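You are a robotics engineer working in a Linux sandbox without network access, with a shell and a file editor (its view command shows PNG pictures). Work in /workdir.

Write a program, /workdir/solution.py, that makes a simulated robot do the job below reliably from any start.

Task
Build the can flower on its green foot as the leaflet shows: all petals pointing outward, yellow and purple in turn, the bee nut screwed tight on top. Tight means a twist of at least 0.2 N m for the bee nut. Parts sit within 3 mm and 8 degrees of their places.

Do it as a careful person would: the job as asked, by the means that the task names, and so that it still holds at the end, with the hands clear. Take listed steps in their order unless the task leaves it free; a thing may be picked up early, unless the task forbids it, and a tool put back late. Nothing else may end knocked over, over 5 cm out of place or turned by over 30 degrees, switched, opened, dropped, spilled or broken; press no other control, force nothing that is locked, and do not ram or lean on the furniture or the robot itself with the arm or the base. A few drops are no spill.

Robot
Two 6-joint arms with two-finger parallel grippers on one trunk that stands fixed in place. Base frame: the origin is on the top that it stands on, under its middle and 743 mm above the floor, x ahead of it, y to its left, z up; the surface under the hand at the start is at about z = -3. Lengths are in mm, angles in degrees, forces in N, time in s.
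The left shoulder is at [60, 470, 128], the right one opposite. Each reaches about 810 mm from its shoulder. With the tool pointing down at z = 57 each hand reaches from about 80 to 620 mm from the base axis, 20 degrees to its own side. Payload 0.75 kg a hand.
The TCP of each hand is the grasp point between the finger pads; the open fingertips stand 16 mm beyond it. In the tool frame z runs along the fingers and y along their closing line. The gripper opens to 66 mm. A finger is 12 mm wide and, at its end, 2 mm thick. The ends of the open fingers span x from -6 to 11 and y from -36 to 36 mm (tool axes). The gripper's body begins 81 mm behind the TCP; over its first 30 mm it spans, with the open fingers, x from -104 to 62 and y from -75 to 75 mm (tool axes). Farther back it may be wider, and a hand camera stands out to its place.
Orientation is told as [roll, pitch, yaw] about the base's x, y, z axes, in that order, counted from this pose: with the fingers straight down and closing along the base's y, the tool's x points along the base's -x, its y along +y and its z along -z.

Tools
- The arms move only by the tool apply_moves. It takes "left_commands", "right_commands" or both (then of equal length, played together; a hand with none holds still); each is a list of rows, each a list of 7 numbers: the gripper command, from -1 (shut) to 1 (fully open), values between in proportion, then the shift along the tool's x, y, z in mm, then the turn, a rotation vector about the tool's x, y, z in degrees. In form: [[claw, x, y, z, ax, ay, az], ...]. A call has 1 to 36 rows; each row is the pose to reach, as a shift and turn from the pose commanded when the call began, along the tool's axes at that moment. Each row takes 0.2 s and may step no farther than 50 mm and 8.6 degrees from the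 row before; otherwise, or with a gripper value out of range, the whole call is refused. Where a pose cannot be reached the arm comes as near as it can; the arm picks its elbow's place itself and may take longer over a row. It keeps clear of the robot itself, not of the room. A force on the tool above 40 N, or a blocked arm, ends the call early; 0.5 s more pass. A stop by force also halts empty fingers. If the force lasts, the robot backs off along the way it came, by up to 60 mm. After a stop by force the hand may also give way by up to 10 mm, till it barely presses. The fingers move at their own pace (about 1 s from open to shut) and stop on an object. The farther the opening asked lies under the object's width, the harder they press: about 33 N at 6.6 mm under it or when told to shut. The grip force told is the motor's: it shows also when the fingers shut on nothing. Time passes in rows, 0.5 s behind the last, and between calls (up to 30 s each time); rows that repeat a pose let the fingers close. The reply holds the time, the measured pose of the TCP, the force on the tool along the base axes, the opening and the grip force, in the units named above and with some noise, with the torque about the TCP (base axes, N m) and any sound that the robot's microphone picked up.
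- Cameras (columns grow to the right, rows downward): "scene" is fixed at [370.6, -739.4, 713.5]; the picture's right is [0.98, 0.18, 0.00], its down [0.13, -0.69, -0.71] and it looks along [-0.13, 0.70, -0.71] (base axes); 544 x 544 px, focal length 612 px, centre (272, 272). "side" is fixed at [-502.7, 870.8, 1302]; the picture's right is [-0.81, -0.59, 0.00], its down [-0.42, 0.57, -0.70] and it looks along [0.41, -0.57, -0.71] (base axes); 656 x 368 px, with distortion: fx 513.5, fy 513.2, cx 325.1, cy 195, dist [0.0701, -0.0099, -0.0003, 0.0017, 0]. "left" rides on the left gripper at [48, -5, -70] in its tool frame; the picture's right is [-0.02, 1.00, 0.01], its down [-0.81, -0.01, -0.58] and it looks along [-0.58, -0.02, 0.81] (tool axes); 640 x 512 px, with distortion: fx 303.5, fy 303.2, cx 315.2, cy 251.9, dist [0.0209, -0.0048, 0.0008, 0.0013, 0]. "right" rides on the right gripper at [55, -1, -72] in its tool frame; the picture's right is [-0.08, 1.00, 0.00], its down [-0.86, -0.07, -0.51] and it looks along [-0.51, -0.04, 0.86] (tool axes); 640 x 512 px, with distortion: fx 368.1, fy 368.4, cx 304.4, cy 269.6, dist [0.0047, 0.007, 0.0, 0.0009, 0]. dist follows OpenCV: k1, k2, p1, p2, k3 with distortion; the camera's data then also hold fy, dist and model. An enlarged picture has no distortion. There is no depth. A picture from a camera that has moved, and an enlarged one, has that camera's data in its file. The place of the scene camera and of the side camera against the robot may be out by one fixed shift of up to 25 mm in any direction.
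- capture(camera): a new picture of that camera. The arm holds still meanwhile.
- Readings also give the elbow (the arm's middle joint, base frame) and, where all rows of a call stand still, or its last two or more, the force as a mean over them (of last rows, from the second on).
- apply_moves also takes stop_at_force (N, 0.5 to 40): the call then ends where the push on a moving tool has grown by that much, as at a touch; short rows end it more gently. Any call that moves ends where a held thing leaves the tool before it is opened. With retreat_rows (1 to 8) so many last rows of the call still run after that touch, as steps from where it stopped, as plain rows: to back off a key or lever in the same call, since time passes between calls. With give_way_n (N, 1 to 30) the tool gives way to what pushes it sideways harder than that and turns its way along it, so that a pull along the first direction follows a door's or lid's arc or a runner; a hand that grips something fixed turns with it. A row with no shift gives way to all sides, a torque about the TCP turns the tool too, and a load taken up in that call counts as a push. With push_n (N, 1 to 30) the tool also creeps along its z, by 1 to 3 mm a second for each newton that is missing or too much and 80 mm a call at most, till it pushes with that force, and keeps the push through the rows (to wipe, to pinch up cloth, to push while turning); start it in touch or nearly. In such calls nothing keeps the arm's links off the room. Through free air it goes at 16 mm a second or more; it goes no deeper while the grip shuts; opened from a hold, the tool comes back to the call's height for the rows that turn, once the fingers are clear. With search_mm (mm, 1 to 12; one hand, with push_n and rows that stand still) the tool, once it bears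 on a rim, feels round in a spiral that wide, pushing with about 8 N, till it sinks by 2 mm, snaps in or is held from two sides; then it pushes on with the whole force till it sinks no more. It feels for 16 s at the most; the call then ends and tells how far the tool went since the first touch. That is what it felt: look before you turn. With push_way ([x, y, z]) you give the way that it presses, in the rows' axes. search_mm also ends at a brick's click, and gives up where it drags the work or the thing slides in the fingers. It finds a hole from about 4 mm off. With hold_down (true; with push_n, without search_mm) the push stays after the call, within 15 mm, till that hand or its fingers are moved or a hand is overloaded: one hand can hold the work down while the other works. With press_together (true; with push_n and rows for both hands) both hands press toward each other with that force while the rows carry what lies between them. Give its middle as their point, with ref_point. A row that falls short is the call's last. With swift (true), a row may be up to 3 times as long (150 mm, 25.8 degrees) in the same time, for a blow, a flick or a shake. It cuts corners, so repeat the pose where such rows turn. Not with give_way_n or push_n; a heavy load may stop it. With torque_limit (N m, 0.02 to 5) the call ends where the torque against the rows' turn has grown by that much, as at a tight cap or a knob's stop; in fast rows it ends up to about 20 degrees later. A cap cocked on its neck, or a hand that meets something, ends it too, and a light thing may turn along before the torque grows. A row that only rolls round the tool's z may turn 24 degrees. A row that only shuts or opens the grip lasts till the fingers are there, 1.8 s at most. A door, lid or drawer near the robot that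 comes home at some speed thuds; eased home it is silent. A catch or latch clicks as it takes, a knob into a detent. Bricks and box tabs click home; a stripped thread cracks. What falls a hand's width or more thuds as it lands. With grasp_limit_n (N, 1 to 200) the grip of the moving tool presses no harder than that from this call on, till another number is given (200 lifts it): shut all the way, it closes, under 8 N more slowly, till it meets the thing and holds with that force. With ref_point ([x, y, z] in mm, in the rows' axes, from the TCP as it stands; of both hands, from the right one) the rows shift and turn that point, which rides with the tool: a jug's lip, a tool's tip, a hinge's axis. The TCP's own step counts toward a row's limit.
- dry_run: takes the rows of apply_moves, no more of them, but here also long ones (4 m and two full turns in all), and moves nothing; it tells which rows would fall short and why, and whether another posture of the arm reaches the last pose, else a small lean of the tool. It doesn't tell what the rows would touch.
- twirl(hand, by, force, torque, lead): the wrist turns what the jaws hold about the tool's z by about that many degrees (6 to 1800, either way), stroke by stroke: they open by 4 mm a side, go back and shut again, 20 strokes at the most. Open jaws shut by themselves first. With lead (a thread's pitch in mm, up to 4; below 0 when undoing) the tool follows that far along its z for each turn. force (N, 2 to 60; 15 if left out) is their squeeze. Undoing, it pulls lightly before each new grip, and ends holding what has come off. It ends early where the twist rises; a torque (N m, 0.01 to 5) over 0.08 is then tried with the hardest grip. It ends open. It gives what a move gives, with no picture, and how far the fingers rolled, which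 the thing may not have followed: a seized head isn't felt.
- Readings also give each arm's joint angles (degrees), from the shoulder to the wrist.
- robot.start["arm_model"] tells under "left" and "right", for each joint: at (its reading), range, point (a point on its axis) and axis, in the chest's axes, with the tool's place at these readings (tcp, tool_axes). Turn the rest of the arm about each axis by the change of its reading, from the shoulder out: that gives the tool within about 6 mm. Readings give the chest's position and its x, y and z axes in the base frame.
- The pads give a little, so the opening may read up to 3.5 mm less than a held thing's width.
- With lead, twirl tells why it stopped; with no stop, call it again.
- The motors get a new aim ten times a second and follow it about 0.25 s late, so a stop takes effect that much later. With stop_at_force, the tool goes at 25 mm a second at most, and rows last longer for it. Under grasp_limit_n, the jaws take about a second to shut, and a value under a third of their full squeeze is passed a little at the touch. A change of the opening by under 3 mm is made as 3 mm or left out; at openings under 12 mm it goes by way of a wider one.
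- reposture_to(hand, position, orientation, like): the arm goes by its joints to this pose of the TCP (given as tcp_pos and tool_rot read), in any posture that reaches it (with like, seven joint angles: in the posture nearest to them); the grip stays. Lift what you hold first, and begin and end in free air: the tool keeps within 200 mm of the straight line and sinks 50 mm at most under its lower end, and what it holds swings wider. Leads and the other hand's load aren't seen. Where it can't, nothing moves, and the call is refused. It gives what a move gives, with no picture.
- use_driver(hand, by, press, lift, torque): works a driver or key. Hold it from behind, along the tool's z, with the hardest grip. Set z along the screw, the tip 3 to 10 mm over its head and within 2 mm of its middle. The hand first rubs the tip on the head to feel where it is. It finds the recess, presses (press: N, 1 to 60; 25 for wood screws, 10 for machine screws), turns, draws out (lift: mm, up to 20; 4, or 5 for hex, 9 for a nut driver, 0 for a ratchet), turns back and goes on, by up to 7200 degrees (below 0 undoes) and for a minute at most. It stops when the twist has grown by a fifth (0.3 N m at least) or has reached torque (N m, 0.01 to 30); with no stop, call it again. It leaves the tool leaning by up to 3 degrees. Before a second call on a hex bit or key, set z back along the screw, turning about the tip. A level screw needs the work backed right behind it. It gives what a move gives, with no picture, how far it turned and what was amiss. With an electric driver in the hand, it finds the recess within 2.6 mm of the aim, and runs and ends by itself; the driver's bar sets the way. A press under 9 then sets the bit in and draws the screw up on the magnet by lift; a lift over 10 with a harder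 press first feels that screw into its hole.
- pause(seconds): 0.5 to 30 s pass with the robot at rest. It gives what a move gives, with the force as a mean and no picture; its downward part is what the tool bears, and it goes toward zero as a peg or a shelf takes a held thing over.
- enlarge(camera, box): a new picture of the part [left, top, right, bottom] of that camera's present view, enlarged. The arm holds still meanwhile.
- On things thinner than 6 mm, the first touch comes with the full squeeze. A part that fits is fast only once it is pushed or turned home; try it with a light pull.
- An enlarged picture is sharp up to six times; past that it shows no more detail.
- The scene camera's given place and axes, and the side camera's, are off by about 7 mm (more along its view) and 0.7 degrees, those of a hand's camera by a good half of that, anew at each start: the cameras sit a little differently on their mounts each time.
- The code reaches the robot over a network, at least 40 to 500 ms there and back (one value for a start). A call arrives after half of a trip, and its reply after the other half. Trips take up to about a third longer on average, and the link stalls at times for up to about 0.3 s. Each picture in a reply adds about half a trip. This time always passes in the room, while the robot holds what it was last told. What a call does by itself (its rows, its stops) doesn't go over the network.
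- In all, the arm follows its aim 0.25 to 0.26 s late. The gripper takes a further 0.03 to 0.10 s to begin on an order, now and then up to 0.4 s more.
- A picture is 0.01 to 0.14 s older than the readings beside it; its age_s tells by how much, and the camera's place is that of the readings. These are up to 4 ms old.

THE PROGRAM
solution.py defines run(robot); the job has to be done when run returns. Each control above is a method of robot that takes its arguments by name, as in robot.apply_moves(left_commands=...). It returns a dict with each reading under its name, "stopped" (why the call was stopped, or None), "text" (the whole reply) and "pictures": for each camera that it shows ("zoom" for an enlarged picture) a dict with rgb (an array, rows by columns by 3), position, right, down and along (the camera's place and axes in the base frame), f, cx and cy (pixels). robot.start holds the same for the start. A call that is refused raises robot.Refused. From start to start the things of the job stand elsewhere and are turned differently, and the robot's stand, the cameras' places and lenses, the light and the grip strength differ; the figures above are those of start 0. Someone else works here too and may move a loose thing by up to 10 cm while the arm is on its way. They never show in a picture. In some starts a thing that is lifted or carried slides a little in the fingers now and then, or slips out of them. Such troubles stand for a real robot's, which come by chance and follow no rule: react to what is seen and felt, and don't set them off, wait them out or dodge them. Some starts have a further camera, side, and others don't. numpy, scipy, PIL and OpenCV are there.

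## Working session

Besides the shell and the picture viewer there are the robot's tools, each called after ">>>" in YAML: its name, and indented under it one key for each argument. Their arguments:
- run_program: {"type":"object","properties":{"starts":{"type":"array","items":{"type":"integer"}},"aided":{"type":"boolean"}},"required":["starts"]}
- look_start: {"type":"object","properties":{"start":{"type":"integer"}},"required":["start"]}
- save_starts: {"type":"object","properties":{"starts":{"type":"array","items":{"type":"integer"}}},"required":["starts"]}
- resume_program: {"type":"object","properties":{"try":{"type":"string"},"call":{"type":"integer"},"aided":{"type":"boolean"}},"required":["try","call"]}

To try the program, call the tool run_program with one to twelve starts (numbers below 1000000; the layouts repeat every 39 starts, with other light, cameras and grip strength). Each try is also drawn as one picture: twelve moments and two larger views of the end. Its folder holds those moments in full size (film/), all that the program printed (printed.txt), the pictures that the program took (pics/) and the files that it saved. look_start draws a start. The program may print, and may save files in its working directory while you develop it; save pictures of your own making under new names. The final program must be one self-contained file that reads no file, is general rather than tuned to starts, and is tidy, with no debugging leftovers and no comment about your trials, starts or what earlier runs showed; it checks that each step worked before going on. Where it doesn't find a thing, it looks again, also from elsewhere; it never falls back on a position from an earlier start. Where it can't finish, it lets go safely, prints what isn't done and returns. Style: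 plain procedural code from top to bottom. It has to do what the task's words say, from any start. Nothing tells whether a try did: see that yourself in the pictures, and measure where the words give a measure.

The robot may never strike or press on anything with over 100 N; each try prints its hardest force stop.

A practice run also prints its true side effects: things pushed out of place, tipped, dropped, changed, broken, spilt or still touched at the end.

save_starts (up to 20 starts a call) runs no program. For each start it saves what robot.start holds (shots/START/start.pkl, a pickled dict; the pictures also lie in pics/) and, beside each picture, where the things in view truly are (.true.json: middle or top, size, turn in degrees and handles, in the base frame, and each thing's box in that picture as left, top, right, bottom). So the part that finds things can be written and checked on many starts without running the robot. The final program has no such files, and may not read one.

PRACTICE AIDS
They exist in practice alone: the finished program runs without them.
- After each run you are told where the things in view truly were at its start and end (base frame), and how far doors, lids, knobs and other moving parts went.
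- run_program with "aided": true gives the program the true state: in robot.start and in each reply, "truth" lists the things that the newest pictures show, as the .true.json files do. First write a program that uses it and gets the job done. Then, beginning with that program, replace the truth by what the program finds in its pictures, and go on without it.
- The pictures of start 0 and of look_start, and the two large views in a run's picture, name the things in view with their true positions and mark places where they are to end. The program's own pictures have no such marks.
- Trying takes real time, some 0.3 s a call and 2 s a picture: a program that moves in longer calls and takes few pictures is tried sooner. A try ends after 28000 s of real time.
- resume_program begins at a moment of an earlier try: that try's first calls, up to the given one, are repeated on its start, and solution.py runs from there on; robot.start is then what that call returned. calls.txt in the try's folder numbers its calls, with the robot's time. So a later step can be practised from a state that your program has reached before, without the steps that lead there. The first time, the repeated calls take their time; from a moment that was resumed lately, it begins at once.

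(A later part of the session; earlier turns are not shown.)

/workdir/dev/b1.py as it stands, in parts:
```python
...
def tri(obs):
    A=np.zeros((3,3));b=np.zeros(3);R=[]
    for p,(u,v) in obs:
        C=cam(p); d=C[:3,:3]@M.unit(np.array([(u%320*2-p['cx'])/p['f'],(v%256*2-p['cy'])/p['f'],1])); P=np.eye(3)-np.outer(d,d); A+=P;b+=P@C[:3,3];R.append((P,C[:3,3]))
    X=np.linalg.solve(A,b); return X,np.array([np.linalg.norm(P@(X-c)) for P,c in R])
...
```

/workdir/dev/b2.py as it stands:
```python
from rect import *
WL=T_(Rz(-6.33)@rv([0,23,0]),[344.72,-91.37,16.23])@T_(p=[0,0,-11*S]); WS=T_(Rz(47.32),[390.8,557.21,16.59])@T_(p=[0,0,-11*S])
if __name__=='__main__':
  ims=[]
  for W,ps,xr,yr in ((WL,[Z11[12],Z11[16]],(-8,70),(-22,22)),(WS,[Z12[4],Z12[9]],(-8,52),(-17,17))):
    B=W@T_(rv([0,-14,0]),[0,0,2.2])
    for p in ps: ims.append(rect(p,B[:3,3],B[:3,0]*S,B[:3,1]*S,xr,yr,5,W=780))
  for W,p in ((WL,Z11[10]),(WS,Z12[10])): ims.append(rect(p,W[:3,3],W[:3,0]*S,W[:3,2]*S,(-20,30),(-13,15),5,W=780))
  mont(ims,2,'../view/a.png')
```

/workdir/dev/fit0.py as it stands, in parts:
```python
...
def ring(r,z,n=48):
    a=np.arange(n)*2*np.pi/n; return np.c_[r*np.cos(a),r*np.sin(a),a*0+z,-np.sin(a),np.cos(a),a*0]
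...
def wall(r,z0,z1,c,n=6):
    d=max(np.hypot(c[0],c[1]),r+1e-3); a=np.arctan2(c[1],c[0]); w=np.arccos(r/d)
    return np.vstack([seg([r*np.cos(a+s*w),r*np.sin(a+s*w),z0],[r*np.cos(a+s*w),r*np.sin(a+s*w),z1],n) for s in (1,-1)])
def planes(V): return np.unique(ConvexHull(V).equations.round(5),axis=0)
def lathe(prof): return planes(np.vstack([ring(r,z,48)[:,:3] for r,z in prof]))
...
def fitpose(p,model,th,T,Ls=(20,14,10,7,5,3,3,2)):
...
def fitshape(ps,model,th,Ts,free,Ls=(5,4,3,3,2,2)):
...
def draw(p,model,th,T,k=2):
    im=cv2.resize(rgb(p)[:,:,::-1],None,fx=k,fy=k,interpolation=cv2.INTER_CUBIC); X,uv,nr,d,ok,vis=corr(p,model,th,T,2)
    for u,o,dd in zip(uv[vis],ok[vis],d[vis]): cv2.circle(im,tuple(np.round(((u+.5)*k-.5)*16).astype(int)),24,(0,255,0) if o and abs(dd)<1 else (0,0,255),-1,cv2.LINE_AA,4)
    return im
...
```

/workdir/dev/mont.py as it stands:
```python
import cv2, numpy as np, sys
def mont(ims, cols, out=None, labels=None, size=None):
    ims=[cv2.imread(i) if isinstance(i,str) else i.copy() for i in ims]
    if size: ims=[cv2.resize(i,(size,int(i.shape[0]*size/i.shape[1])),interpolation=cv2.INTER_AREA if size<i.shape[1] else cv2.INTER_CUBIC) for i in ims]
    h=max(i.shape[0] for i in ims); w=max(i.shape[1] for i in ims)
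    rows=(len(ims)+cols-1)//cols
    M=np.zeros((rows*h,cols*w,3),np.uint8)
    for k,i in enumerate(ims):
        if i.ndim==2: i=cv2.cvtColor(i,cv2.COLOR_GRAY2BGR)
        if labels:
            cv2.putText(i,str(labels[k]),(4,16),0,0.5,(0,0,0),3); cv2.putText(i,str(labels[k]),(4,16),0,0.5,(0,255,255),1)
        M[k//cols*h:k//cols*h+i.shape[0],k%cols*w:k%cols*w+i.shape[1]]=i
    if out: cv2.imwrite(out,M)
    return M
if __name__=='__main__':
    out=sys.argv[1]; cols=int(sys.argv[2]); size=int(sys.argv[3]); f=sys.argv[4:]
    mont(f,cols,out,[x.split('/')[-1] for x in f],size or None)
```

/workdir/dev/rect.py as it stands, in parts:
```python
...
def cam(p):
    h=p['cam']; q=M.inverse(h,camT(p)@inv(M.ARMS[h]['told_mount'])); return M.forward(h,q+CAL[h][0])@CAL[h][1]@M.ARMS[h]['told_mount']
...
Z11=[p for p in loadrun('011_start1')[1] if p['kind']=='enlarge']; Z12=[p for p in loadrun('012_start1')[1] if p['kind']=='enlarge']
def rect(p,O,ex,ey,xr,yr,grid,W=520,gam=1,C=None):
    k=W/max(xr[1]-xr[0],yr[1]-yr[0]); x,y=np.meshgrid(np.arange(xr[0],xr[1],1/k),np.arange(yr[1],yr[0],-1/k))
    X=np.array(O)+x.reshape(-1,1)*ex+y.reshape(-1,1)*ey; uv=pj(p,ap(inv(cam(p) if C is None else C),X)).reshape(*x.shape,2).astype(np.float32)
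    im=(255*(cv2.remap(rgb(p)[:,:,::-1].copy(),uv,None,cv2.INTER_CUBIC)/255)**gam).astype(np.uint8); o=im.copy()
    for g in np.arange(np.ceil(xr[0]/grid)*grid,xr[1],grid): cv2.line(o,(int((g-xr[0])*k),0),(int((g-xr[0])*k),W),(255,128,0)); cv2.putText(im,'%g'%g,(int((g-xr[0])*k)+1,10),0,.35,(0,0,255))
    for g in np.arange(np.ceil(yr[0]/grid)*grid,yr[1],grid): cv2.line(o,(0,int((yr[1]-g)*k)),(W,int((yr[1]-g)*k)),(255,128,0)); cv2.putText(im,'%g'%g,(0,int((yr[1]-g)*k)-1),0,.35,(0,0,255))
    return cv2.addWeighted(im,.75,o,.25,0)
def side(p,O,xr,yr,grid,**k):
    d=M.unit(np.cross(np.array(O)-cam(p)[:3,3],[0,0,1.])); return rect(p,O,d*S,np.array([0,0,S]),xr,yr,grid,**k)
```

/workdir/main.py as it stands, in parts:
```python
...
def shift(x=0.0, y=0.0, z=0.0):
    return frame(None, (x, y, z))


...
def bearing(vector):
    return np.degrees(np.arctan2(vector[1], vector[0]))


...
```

View /workdir/view/a.png

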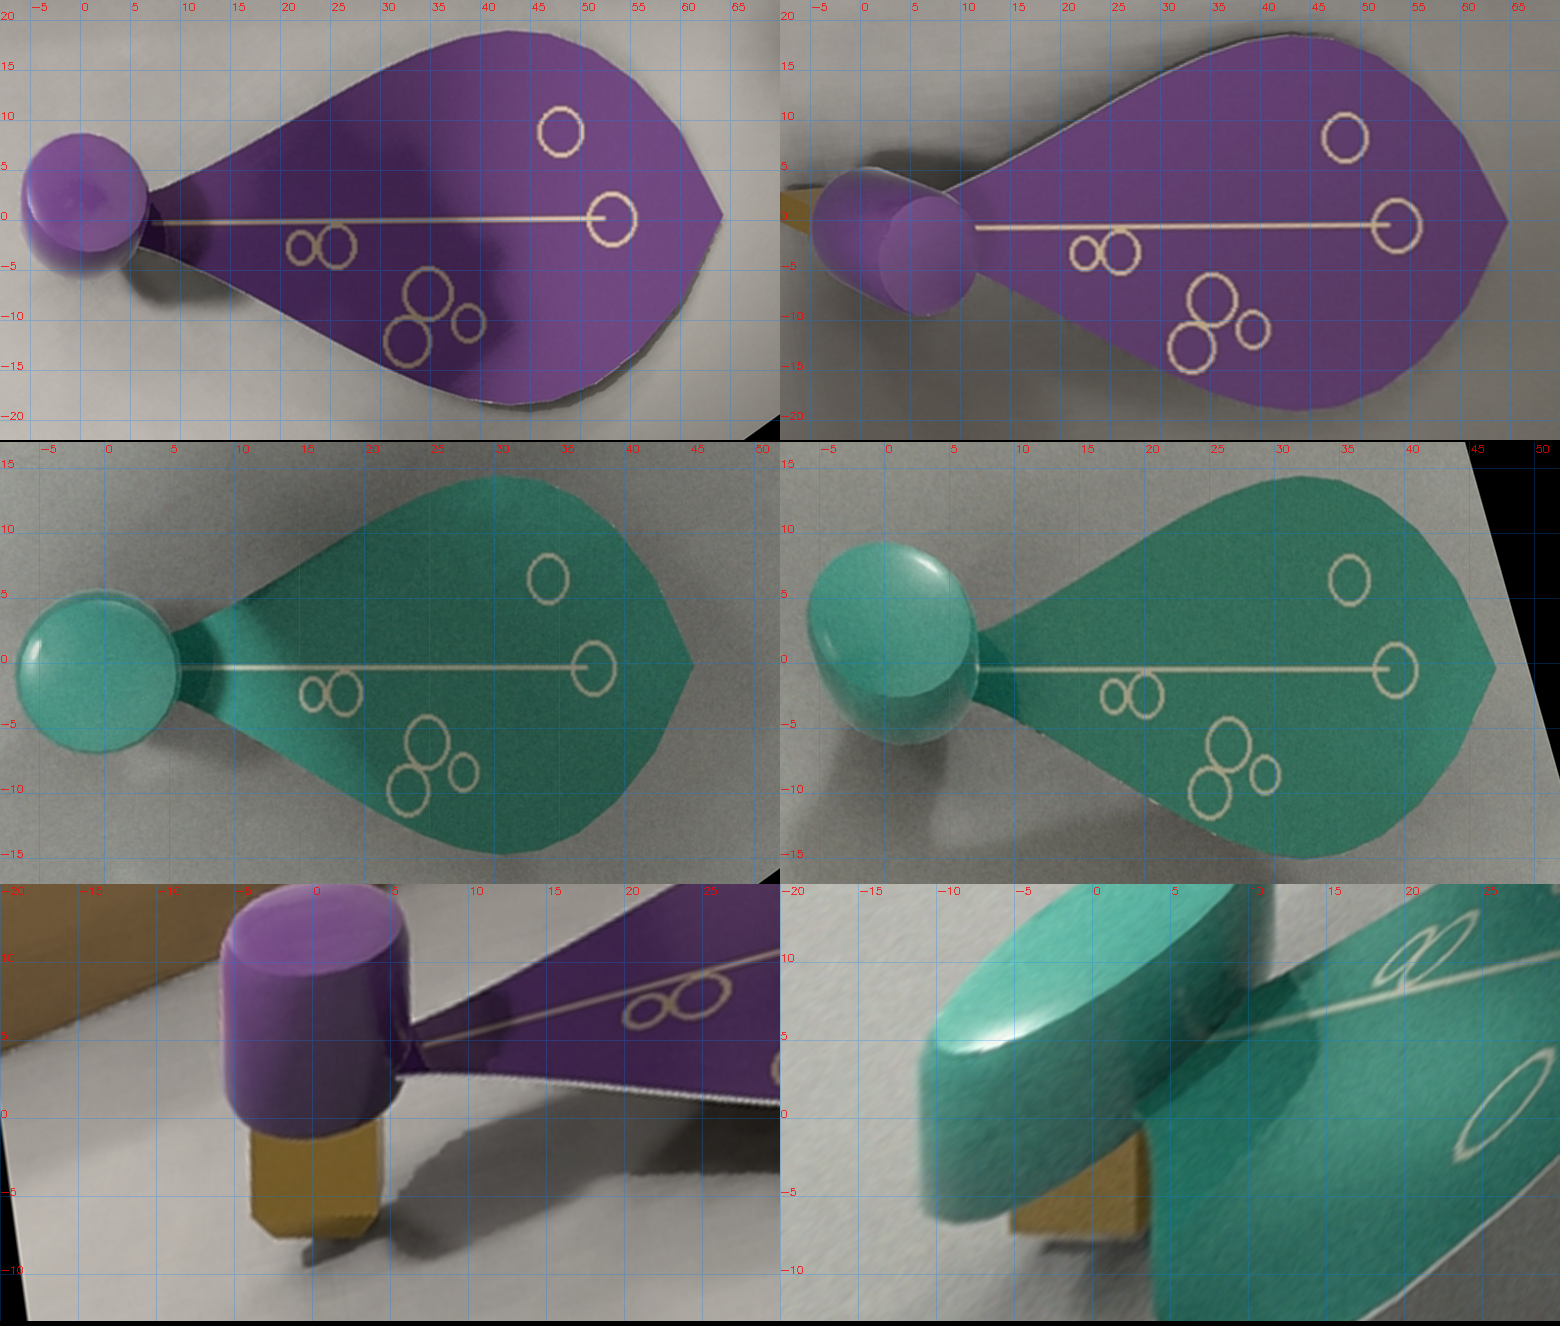

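```bash
cd /workdir/dev && export OMP_NUM_THREADS=1 && cat > b3.py <<'EOF'
from b2 import *
def box_edges(V,pairs,n=3): return [seg(V[a],V[b],n,.2) for a,b in pairs]
CIR=[(22.1,-2.65,1.6),(25.7,-2.5,2.0),(34.8,-7.3,2.5),(32.8,-12.1,2.4),(38.8,-10.3,1.7),(48,8.7,2.3),(53.2,0,2.5)]
def petal(t,c,hull):
    E=[ring(t['r']-t['c'],t['h'],36),wall(t['r'],1,t['h']-1,c),ring(t['r'],t['cb'],36),ring(t['r'],t['h']-t['c2'],36)]
    B=T_(rv([0,-t['a'],0]),[t['x0'],0,t['z0']])
    u=np.linspace(0,1,15); w=np.array([t['w%d'%i] for i in range(14)]+[0])*t['W']
    O=[ap(B,np.c_[u*t['L'],s*w,0*w+t['cup']*(w/t['W'])**2]) for s in (1,-1)]
    for o in O: E+=[seg(o[i],o[i+1],3,.17) for i in range(14)]
    for s in (1,-1):
        V=np.array([[-t['tx'],s*t['ty'],0],[-t['tx'],s*t['ty'],-t['tz']+t['tc']],[-t['tx']+t['tcx'],s*(t['ty']-t['tcy']),-t['tz']],[t['tx']-t['tcx'],s*(t['ty']-t['tcy']),-t['tz']],[t['tx'],s*t['ty'],-t['tz']+t['tc']],[t['tx'],s*t['ty'],0]])
        E+=box_edges(V,[(0,1),(2,3),(4,5)],6)+(box_edges(V,[(1,2),(3,4)],2) if t['tc']>.5 else [])
    H=None
    if hull:
        H=[lathe([(t['r'],t['cb']),(t['r'],t['h']-t['c2']),(t['r']-t['c'],t['h'])]),planes(np.vstack([*O,*[o-[0,0,.3] for o in O]])),planes(np.vstack([V,V*[1,-1,1]]))]
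    return np.vstack(E),H
ws=[2.2,3.3,5.2,7.5,10,12.4,14.7,16.7,18,18.6,18.3,16.7,13.7,8.7]
big=dict(r=6,c=.5,c2=1,h=12,cb=1,a=14,x0=4,z0=3.5,L=60,W=18.6,cup=0,tx=4,ty=1.5,tz=9,tc=1.6,tcx=1.3,tcy=.4,**{'w%d'%i:w/18.6 for i,w in enumerate(ws)})
if __name__=='__main__':
  ims=[]
  for W,ps,th in ((WL,Z11[7:17],big),(WS,Z12[4:14],dict(big,L=42,W=14.5,tc=.01,tcx=0,tcy=0))):
    Ts=[]
    for p in ps:
        T=inv(cam(p))@W@T_(p=[0,0,-1]); T[:3,3]/=S
        T,f,e=fitpose(p,petal,th,shift(p,petal,th,T,20)[0],(7,5,3,3,2)); Ts.append(T); print(round(f,2),round(e,2),end='; ')
    fr=[k for k in th if k not in ('L','w9','h','w0')+(() if th['tc']>.5 else('tc','tcx','tcy'))]
    for it in range(2): th,Ts=fitshape(ps,petal,th,Ts,fr,(5,4,3,3,2,2))
    print(th)
    for p,T in zip(ps,Ts):
        T,f,e=fitpose(p,petal,th,T,(2,2)); Tw=cam(p)@T_(T[:3,:3],T[:3,3]*S); print(round(f,2),round(e,2),Tw[:3,3],Ro.from_matrix(Tw[:3,:3]).as_euler('xyz',degrees=True))
    ims+=[draw(ps[i],petal,th,Ts[i]) for i in ((3,7) if th['tc']>.5 else (2,6))]
  mont(ims,2,'../view/a.png',size=800)
EOF
python3 b3.py
```

```text
0.79 0.22; 0.77 0.25; 0.81 0.33; 0.73 0.18; 0.77 0.24; 0.79 0.38; 0.66 0.31; 0.66 0.3; 0.71 0.33; 0.75 0.28; {'r': 5.904, 'c': 0.464, 'c2': 2.211, 'h': 12, 'cb': 2.476, 'a': 13.764, 'x0': 3.395, 'z0': 3.192, 'L': 60, 'W': 18.456, 'cup': -0.005, 'tx': 3.941, 'ty': 1.511, 'tz': 9.512, 'tc': 2.283, 'tcx': 3.83, 'tcy': 0.581, 'w0': 0.11827956989247312, 'w1': 0.168, 'w2': 0.28, 'w3': 0.399, 'w4': 0.528, 'w5': 0.659, 'w6': 0.782, 'w7': 0.888, 'w8': 0.964, 'w9': 1.0, 'w10': 0.979, 'w11': 0.891, 'w12': 0.722, 'w13': 0.456}
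0.86 0.14 [341.65 -91.44   8.25] [ 0.69 22.67 -5.61]
0.87 0.19 [341.62 -91.98   7.61] [ 0.87 22.36 -5.69]
0.85 0.16 [341.99 -90.49   9.19] [-0.22 22.39 -5.81]
0.74 0.17 [341.48 -92.72   7.44] [ 0.78 22.28 -5.5 ]
0.83 0.16 [341.25 -92.69   8.  ] [ 0.83 22.36 -5.63]
0.86 0.27 [341.17 -91.42   7.61] [ 0.78 22.45 -5.82]
0.8 0.16 [339.95 -92.48   8.35] [ 0.25 22.53 -5.84]
0.69 0.13 [338.16 -91.8    8.49] [-0.24 22.58 -5.93]
0.81 0.2 [340.74 -90.23   8.99] [-1.   22.45 -5.76]
0.83 0.18 [340.18 -90.78   8.4 ] [-0.76 22.4  -5.95]
0.77 0.32; 0.64 0.43; 0.7 0.24; 0.67 0.35; 0.68 0.34; 0.68 0.27; 0.61 0.26; 0.51 0.47; 0.58 0.38; 0.55 0.43; {'r': 5.906, 'c': 0.383, 'c2': 1.036, 'h': 12, 'cb': 2.386, 'a': 13.776, 'x0': 3.806, 'z0': 3.598, 'L': 42, 'W': 14.673, 'cup': 0.012, 'tx': 4.023, 'ty': 1.517, 'tz': 7.983, 'tc': 0.01, 'tcx': 0, 'tcy': 0, 'w0': 0.11827956989247312, 'w1': 0.205, 'w2': 0.307, 'w3': 0.424, 'w4': 0.549, 'w5': 0.674, 'w6': 0.793, 'w7': 0.895, 'w8': 0.968, 'w9': 1.0, 'w10': 0.976, 'w11': 0.886, 'w12': 0.717, 'w13': 0.453}
0.92 0.15 [390.67 556.9    4.76] [ 0.76 -0.58 47.44]
0.82 0.19 [391.08 557.9    6.22] [ 0.84  0.04 47.42]
0.78 0.16 [391.13 558.3    5.78] [ 0.59 -0.26 47.75]
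0.89 0.15 [390.66 556.72   4.55] [ 0.44 -0.58 47.54]
0.82 0.33 [390.12 557.58   6.13] [-0.71  0.05 47.64]
0.86 0.15 [391.7  557.85   5.82] [ 0.82  0.01 47.55]
0.86 0.17 [391.52 557.52   6.12] [-0.17 -0.04 47.44]
0.84 0.18 [391.31 557.65   6.21] [ 0.48 -0.09 47.5 ]
0.84 0.14 [391.37 556.88   5.36] [ 0.38 -0.21 47.51]
0.81 0.13 [391.2  557.35   5.89] [ 0.13 -0.02 47.53]
```

View /workdir/view/a.png

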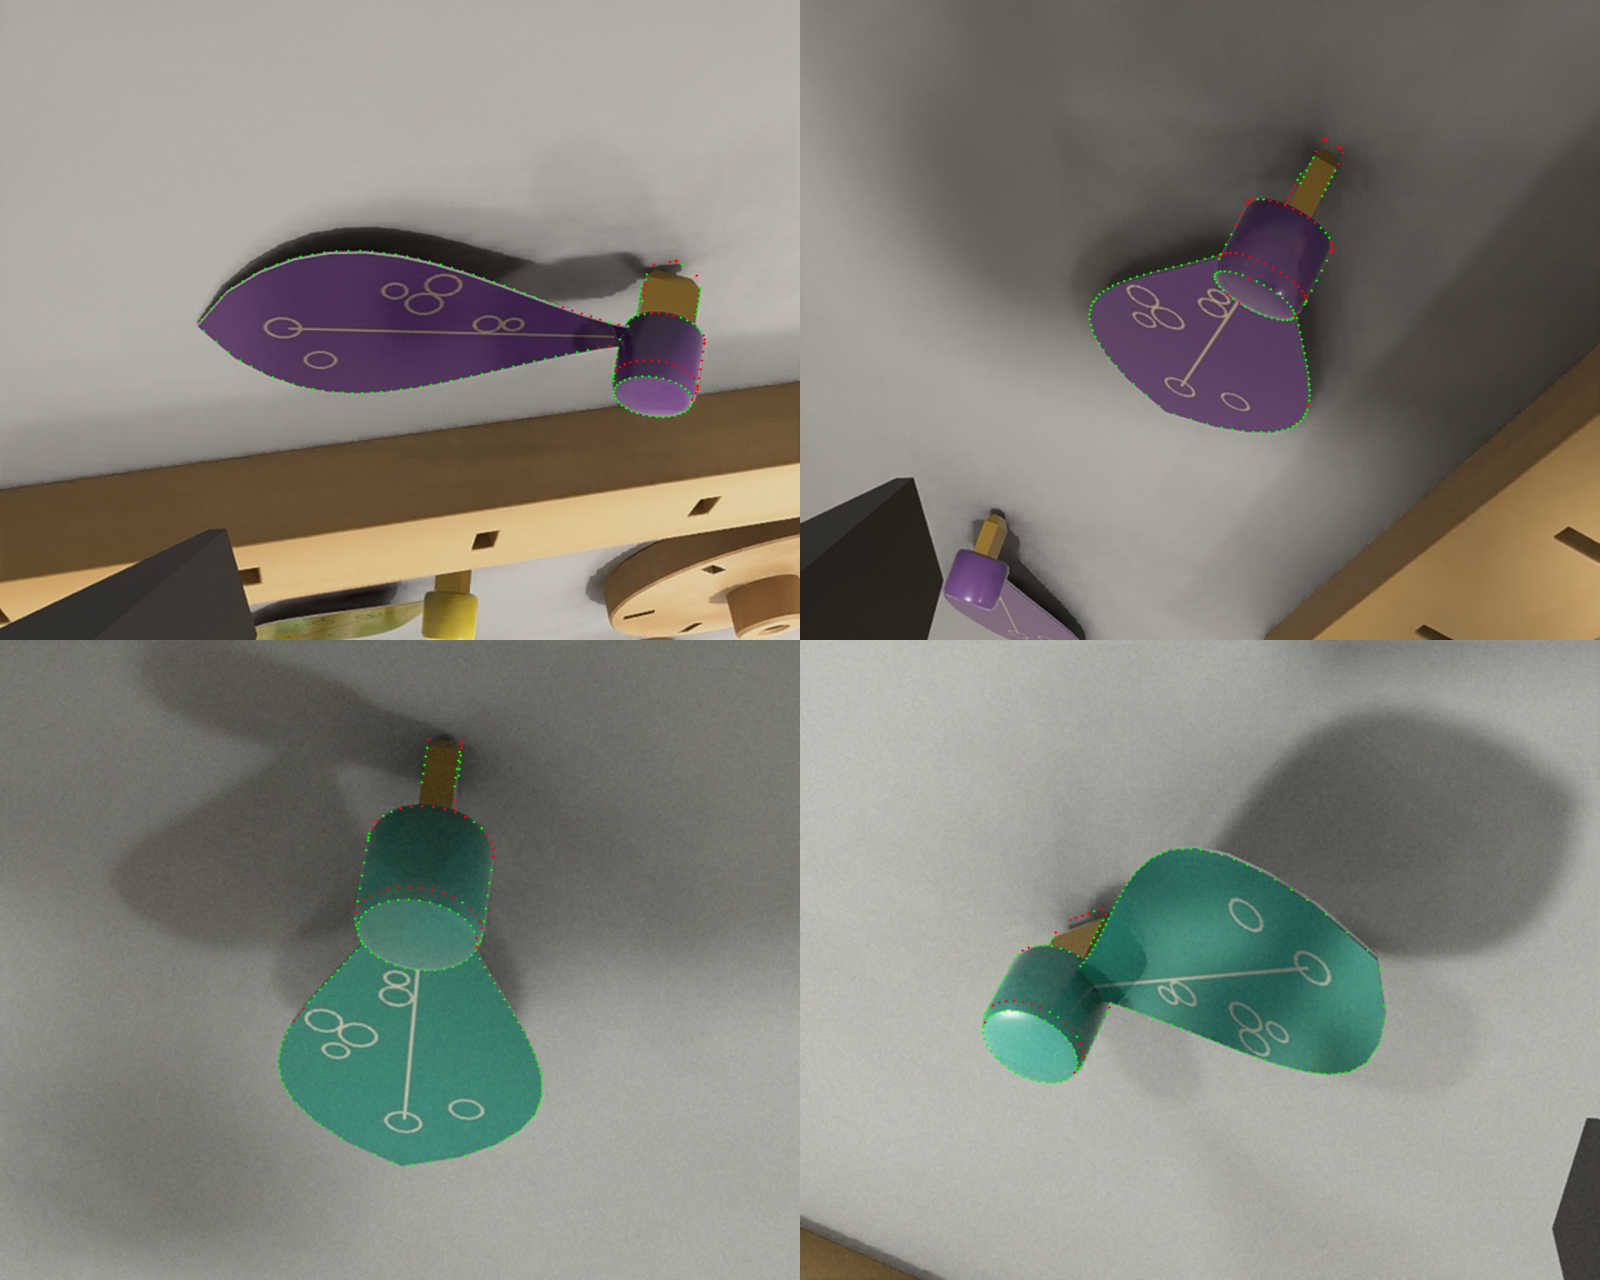

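```bash
cd /workdir/dev && python3 -c "
from mont import *
P='../runs/007_start1/pics/%d_zoom.png'
mont([cv2.imread(P%i)[y:y+160,x:x+160] for i,x,y in ((178,20,0),(181,30,0),(202,180,20),(209,375,170))],4,'../view/a.png',size=400)"
```

```text
(no output)
```

View /workdir/view/a.png

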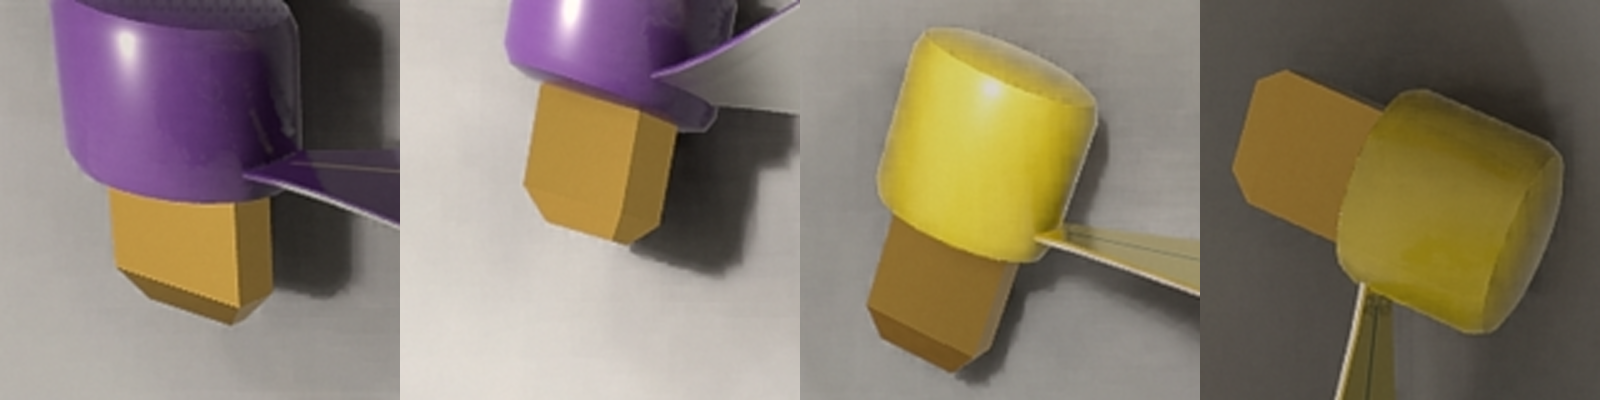

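```bash
cd /workdir/dev && export OMP_NUM_THREADS=1 && cat > b4.py <<'EOF'
from b3 import *
b=dict(big,h=10,cb=.6,c2=.6,z0=1.5,tz=9.6,tc=2,tcx=1.2,tcy=1.2)
for W,ps,th in ((WL,Z11[7:17],b),(WS,Z12[4:14],dict(b,L=42,W=14.5))):
    Ts=[]
    for p in ps:
        T=inv(cam(p))@W@T_(p=[0,0,1]); T[:3,3]/=S
        T,f,e=fitpose(p,petal,th,shift(p,petal,th,T,20)[0],(7,5,3,3,2)); Ts.append(T)
    fr=[k for k in th if k not in ('L','w9','h','w0','a','cup','c2','tc','tcx','tcy','x0')]
    for it in range(2): th,Ts=fitshape(ps,petal,th,Ts,fr,(4,3,3,2,2))
    print({k:round(v,2) for k,v in th.items() if k[0]!='w'},[round(th['w%d'%i]*th['W'],2) for i in range(14)])
    for p,T in zip(ps,Ts):
        T,f,e=fitpose(p,petal,th,T,(2,2)); Tw=cam(p)@T_(T[:3,:3],T[:3,3]*S); print(round(f,2),round(e,2),Tw[:3,3],Ro.from_matrix(Tw[:3,:3]).as_euler('xyz',degrees=True))
mont([Z11[i]['file'] for i in (17,19,42,44,46)]+[Z12[i]['file'] for i in (0,2,14,15,17,20,23,18,21,22,31,32,33,34,35)],5,'../view/a.png',(17,19,42,44,46,0,2,14,15,17,20,23,18,21,22,31,32,33,34,35),320)
EOF
python3 b4.py
```

```text
{'r': 5.83, 'c': 0.32, 'c2': 0.6, 'h': 10, 'cb': 0.24, 'a': 14, 'x0': 4, 'z0': 1.29, 'L': 60, 'W': 18.68, 'cup': 0, 'tx': 3.99, 'ty': 1.52, 'tz': 9.54, 'tc': 2, 'tcx': 1.2, 'tcy': 1.2} [2.21, 3.36, 5.49, 7.69, 10.09, 12.49, 14.75, 16.68, 18.06, 18.68, 18.23, 16.59, 13.43, 8.5]
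0.85 0.14 [341.32 -90.86   8.58] [ 0.35 22.85 -5.6 ]
0.87 0.18 [341.66 -90.89   8.44] [ 0.78 22.57 -5.82]
0.85 0.3 [341.9  -90.8    9.24] [ 0.02 22.25 -5.81]
0.8 0.21 [341.77 -91.13   8.49] [ 0.69 22.46 -5.7 ]
0.82 0.21 [341.53 -91.21   8.46] [ 0.72 22.51 -5.82]
0.8 0.36 [341.44 -91.19   8.2 ] [ 0.21 22.66 -5.76]
0.84 0.18 [341.32 -91.89   8.09] [ 0.14 22.61 -5.97]
0.79 0.18 [340.26 -91.88   9.11] [-0.27 22.8  -5.95]
0.83 0.2 [341.76 -91.05   9.22] [-0.79 22.66 -5.71]
0.8 0.18 [341.3  -91.33   8.64] [-0.67 22.61 -5.95]
{'r': 5.88, 'c': 0.34, 'c2': 0.6, 'h': 10, 'cb': 0.47, 'a': 14, 'x0': 4, 'z0': 1.65, 'L': 42, 'W': 14.73, 'cup': 0, 'tx': 4.06, 'ty': 1.53, 'tz': 9.88, 'tc': 2, 'tcx': 1.2, 'tcy': 1.2} [1.74, 3.09, 4.59, 6.32, 8.14, 9.98, 11.72, 13.21, 14.27, 14.73, 14.36, 13.03, 10.54, 6.67]
0.87 0.15 [390.71 556.79   6.02] [ 0.58 -0.34 47.47]
0.86 0.24 [390.81 558.32   7.48] [ 0.98  0.11 47.28]
0.78 0.19 [391.4  558.56   7.43] [ 0.63  0.01 47.73]
0.83 0.14 [390.85 556.74   5.89] [ 0.48 -0.38 47.54]
0.81 0.33 [390.23 557.3    7.4 ] [-0.74  0.16 47.64]
0.83 0.16 [391.55 557.87   7.28] [ 0.65  0.34 47.64]
0.87 0.16 [391.41 557.09   7.73] [-0.18  0.18 47.45]
0.83 0.19 [391.15 557.5    7.58] [ 0.46  0.01 47.49]
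0.87 0.15 [391.32 556.68   6.8 ] [ 0.41 -0.14 47.53]
0.86 0.12 [390.89 557.14   7.39] [ 0.12  0.24 47.54]
```

View /workdir/view/a.png

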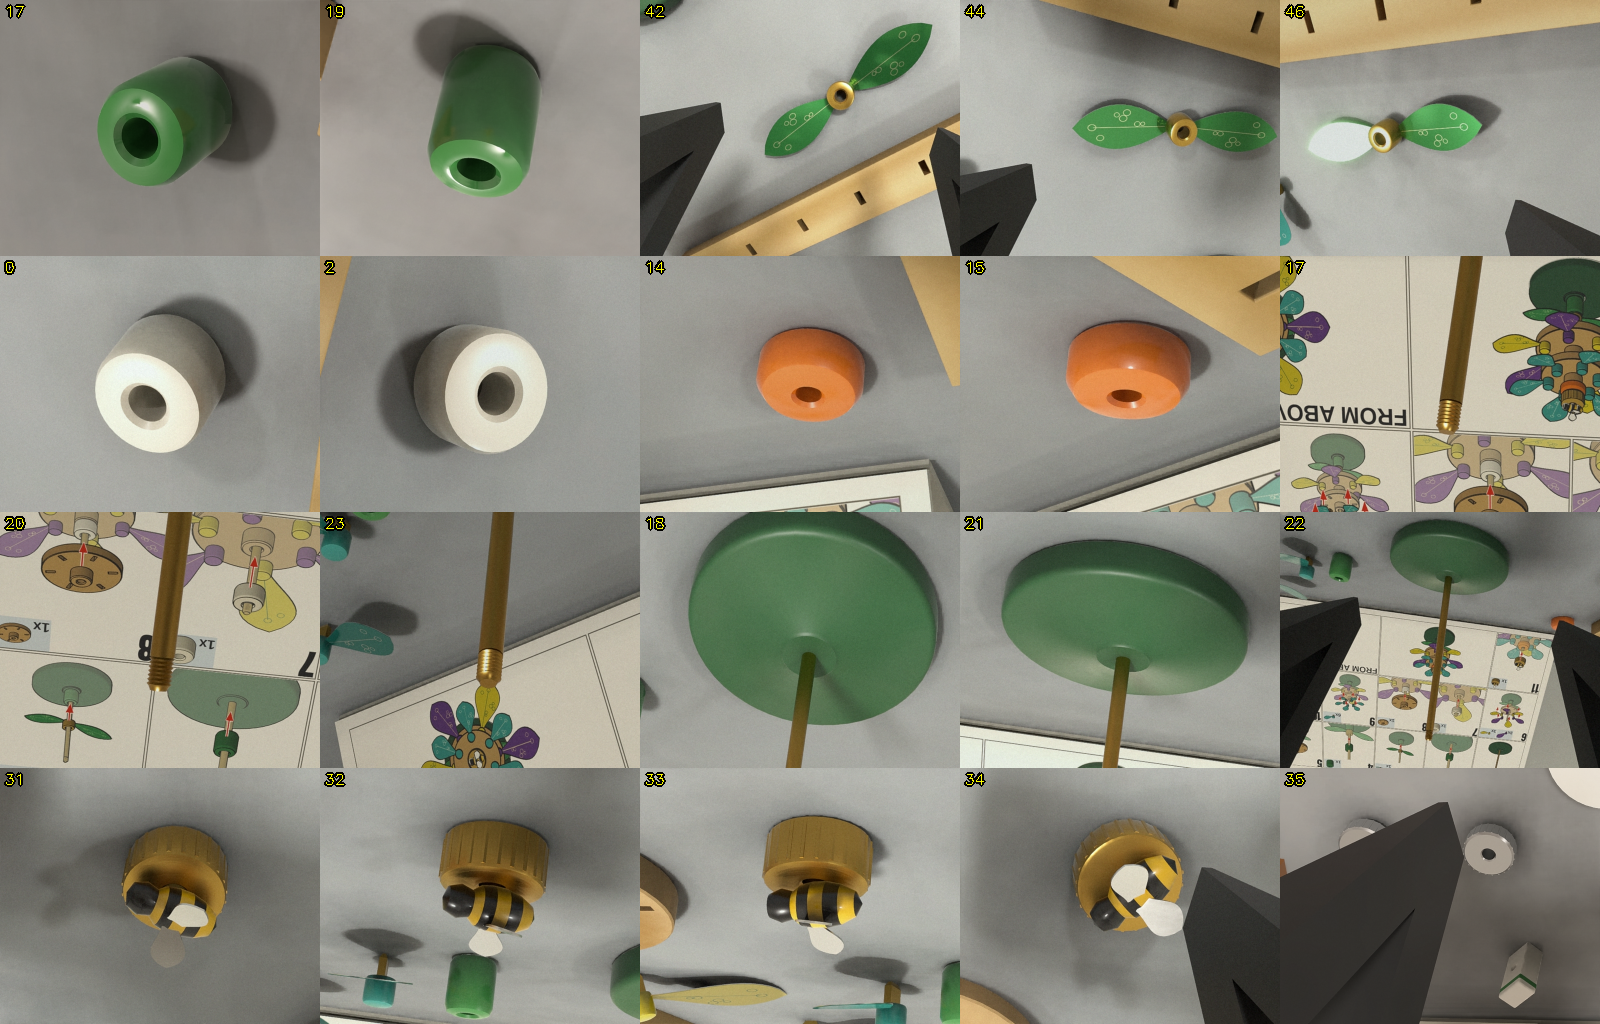

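```bash
cd /workdir/dev && export OMP_NUM_THREADS=1 && cat > b5.py <<'EOF'
from b1 import *
def bead(t,c,hull):
    E=[ring(t['rt'],t['H'],48),ring(t['R'],t['H']-t['c'],48),ring(t['R'],t['b'],48),ring(t['ri'],t['H'],24),ring(t['rh'],t['H']-t['ch'],24),wall(t['R'],t['b'],t['H']-t['c'],c,10)]
    return np.vstack(E),[lathe([(t['R'],t['b']),(t['R'],t['H']-t['c']),(t['rt'],t['H']),(t['ri'],t['H'])])*1] if hull else None
def init(ps,W,model,th,rad=30):
    Ts=[]
    for p in ps:
        T=inv(cam(p))@W; T[:3,3]/=S; T=shift(p,model,th,T,rad)[0]; Ts.append(T)
    return Ts
def rep(ps,Ts,model,th):
    print({k:round(v,2) for k,v in th.items()})
    for p,T in zip(ps,Ts):
        T,f,e=fitpose(p,model,th,T,(2,2)); Tw=cam(p)@T_(T[:3,:3],T[:3,3]*S); print(round(f,2),round(e,2),Tw[:3,3],np.degrees(Tw[:2,2]))
def leaves(t,c,hull):
    E,H=bead(t,c,hull); E=[E]
    u=np.linspace(0,1,15); w=np.array([t['w%d'%i] for i in range(14)]+[0])
    for a in (0,180):
        B=T_(Rz(a))@T_(rv([0,-t['a'],0]),[t['x0'],0,t['z0']]); O=[ap(B,np.c_[u*t['L'],s*w,0*w]) for s in (1,-1)]
        for o in O: E+=[seg(o[i],o[i+1],3,.17) for i in range(14)]
    return np.vstack(E),H
if __name__=='__main__':
  ims=[]
  for ps,obs,th in ((Z11[17:22],[(Z11[17],(140,136)),(Z11[19],(479,172))],dict(R=9,H=22,rt=7.5,c=2,b=2,ri=4.43,rh=3.3,ch=1.2)),
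                  (Z12[0:4],[(Z12[0],(146,403)),(Z12[2],(498,394))],dict(R=10,H=14,rt=9,c=1,b=1,ri=4.43,rh=3.3,ch=1.2)),
                  (Z12[14:17],[(Z12[14],(809,396)),(Z12[15],(1126,397))],dict(R=14,H=12,rt=12,c=2,b=2,ri=4.43,rh=3.3,ch=1.2))):
    X,e=tri(obs); print(X,e); Ts=init(ps,T_(p=X-[0,0,th['H']*S]),bead,th)
    th,Ts=fitshape(ps,bead,th,Ts,['rt','c','b','ri'],(12,9,7,5,4,3,3,2,2)); rep(ps,Ts,bead,th); ims.append(draw(ps[0],bead,th,Ts[0])[200:800,340:940])
  ps=Z11[42:49]; X,e=tri([(Z11[42],(840,96)),(Z11[44],(1183,132)),(Z11[46],(1381,139))]); print(X,e)
  A,e=tri([(Z11[42],(932,24)),(Z11[44],(1073,128)),(Z11[46],(1481,127))]); print((A-X)/S,e)
  A,e=tri([(Z11[42],(932,24)),(Z11[44],(1073,128))]); print((A-X)/S,e)
  W=T_(Rz(M.bearing(A-X)),X-[0,0,12*S]); th=dict(R=7,H=12,rt=6.5,c=.5,b=.5,ri=4.43,rh=3.3,ch=1.2,a=0,x0=5.2,z0=5,L=55,**{'w%d'%i:w*11.85/18.68 for i,w in enumerate([3, 5, 8, 11, 14, 16, 17.5, 18.4, 18.6, 18, 16.5, 14, 11, 6])})
  for p in (Z11[42],Z11[44]): ims.append(rect(p,W[:3,3]+[0,0,5],W[:3,0]*S,W[:3,1]*S,(-10,65),(-20,20),5,W=600))
  X,e=tri([(Z12[17],(1447,433)),(Z12[20],(158,692)),(Z12[23],(489,686))]); print('tip',X,e); F=X-[0,0,152.6*S]
  X,e=tri([(Z12[18],(808,656)),(Z12[21],(1123,659)),(Z12[22],(1448,578))]); print('seat',X,e)
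  ims+=[side(Z12[21],F,(-55,15),(-20,40),5,W=600),side(Z12[20],F,(-10,10),(135,155),1,W=600,gam=.6)]
  X,e=tri([(Z12[31],(141,895)),(Z12[32],(456,901)),(Z12[33],(780,906)),(Z12[34],(1106,915))]); print('head',X,e)
  A,e=tri([(Z12[31],(214,928)),(Z12[33],(861,908)),(Z12[34],(1174,863))]); print('tail',A,e); B=(X*.55+A*.45); B[2]=-1.5
  ims+=[side(Z12[i],B,(-20,20),(-5,35),5,W=600) for i in(32,33)]
  mont(ims,3,'../view/a.png',size=500)
EOF
python3 b5.py
```

```text
[195.02 -39.54  18.98] [0.05 0.05]
{'R': 9, 'H': 22, 'rt': 7.97, 'c': 3.03, 'b': 2.81, 'ri': 4.52, 'rh': 3.3, 'ch': 1.2}
0.48 0.31 [194.81 -40.06  -1.9 ] [-0.48 -0.37]
0.45 0.27 [195.09 -39.83  -2.1 ] [-0.26  0.06]
0.38 0.54 [196.29 -40.3   -2.29] [-2.82  3.56]
0.39 0.33 [195.63 -39.66  -2.99] [-3.15  0.67]
0.7 0.17 [195.73 -40.22  -0.92] [0.46 0.56]
[233.15 445.57  11.76] [0.25 0.25]
{'R': 10, 'H': 14, 'rt': 9.4, 'c': 1.32, 'b': 2.55, 'ri': 4.49, 'rh': 3.3, 'ch': 1.2}
0.47 0.65 [233.45 445.27  -2.35] [-3.6  -4.58]
0.89 0.17 [233.16 446.01  -2.26] [0.15 0.15]
0.57 0.56 [233.03 445.53  -3.19] [-6.55  0.59]
0.73 0.13 [232.56 445.98  -2.16] [0.23 0.02]
[497.93 374.75   9.58] [0.25 0.25]
{'R': 14, 'H': 12, 'rt': 11.99, 'c': 3.04, 'b': 1.98, 'ri': 3.41, 'rh': 3.3, 'ch': 1.2}
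0.82 0.13 [499.3  373.77  -4.15] [ 0.06 -0.37]
0.71 0.13 [499.35 373.32  -3.36] [-0.13 -0.28]
0.85 0.11 [499.48 374.11  -3.54] [ 0.14 -0.2 ]
[339.2  382.22   8.17] [0.25 0.33 0.2 ]
[ -46.42  -30.67 -133.39] [46.57 14.61 41.08]
[-59.72  -2.29   0.3 ] [0.37 0.37]
tip [386.23 241.28 146.03] [0.85 0.65 0.33]
seat [387.   241.65  15.62] [0.95 0.23 0.86]
head [301.69 142.32  15.67] [0.52 0.57 0.34 0.2 ]
tail [308.5  160.49  16.48] [0.08 0.38 0.43]
```

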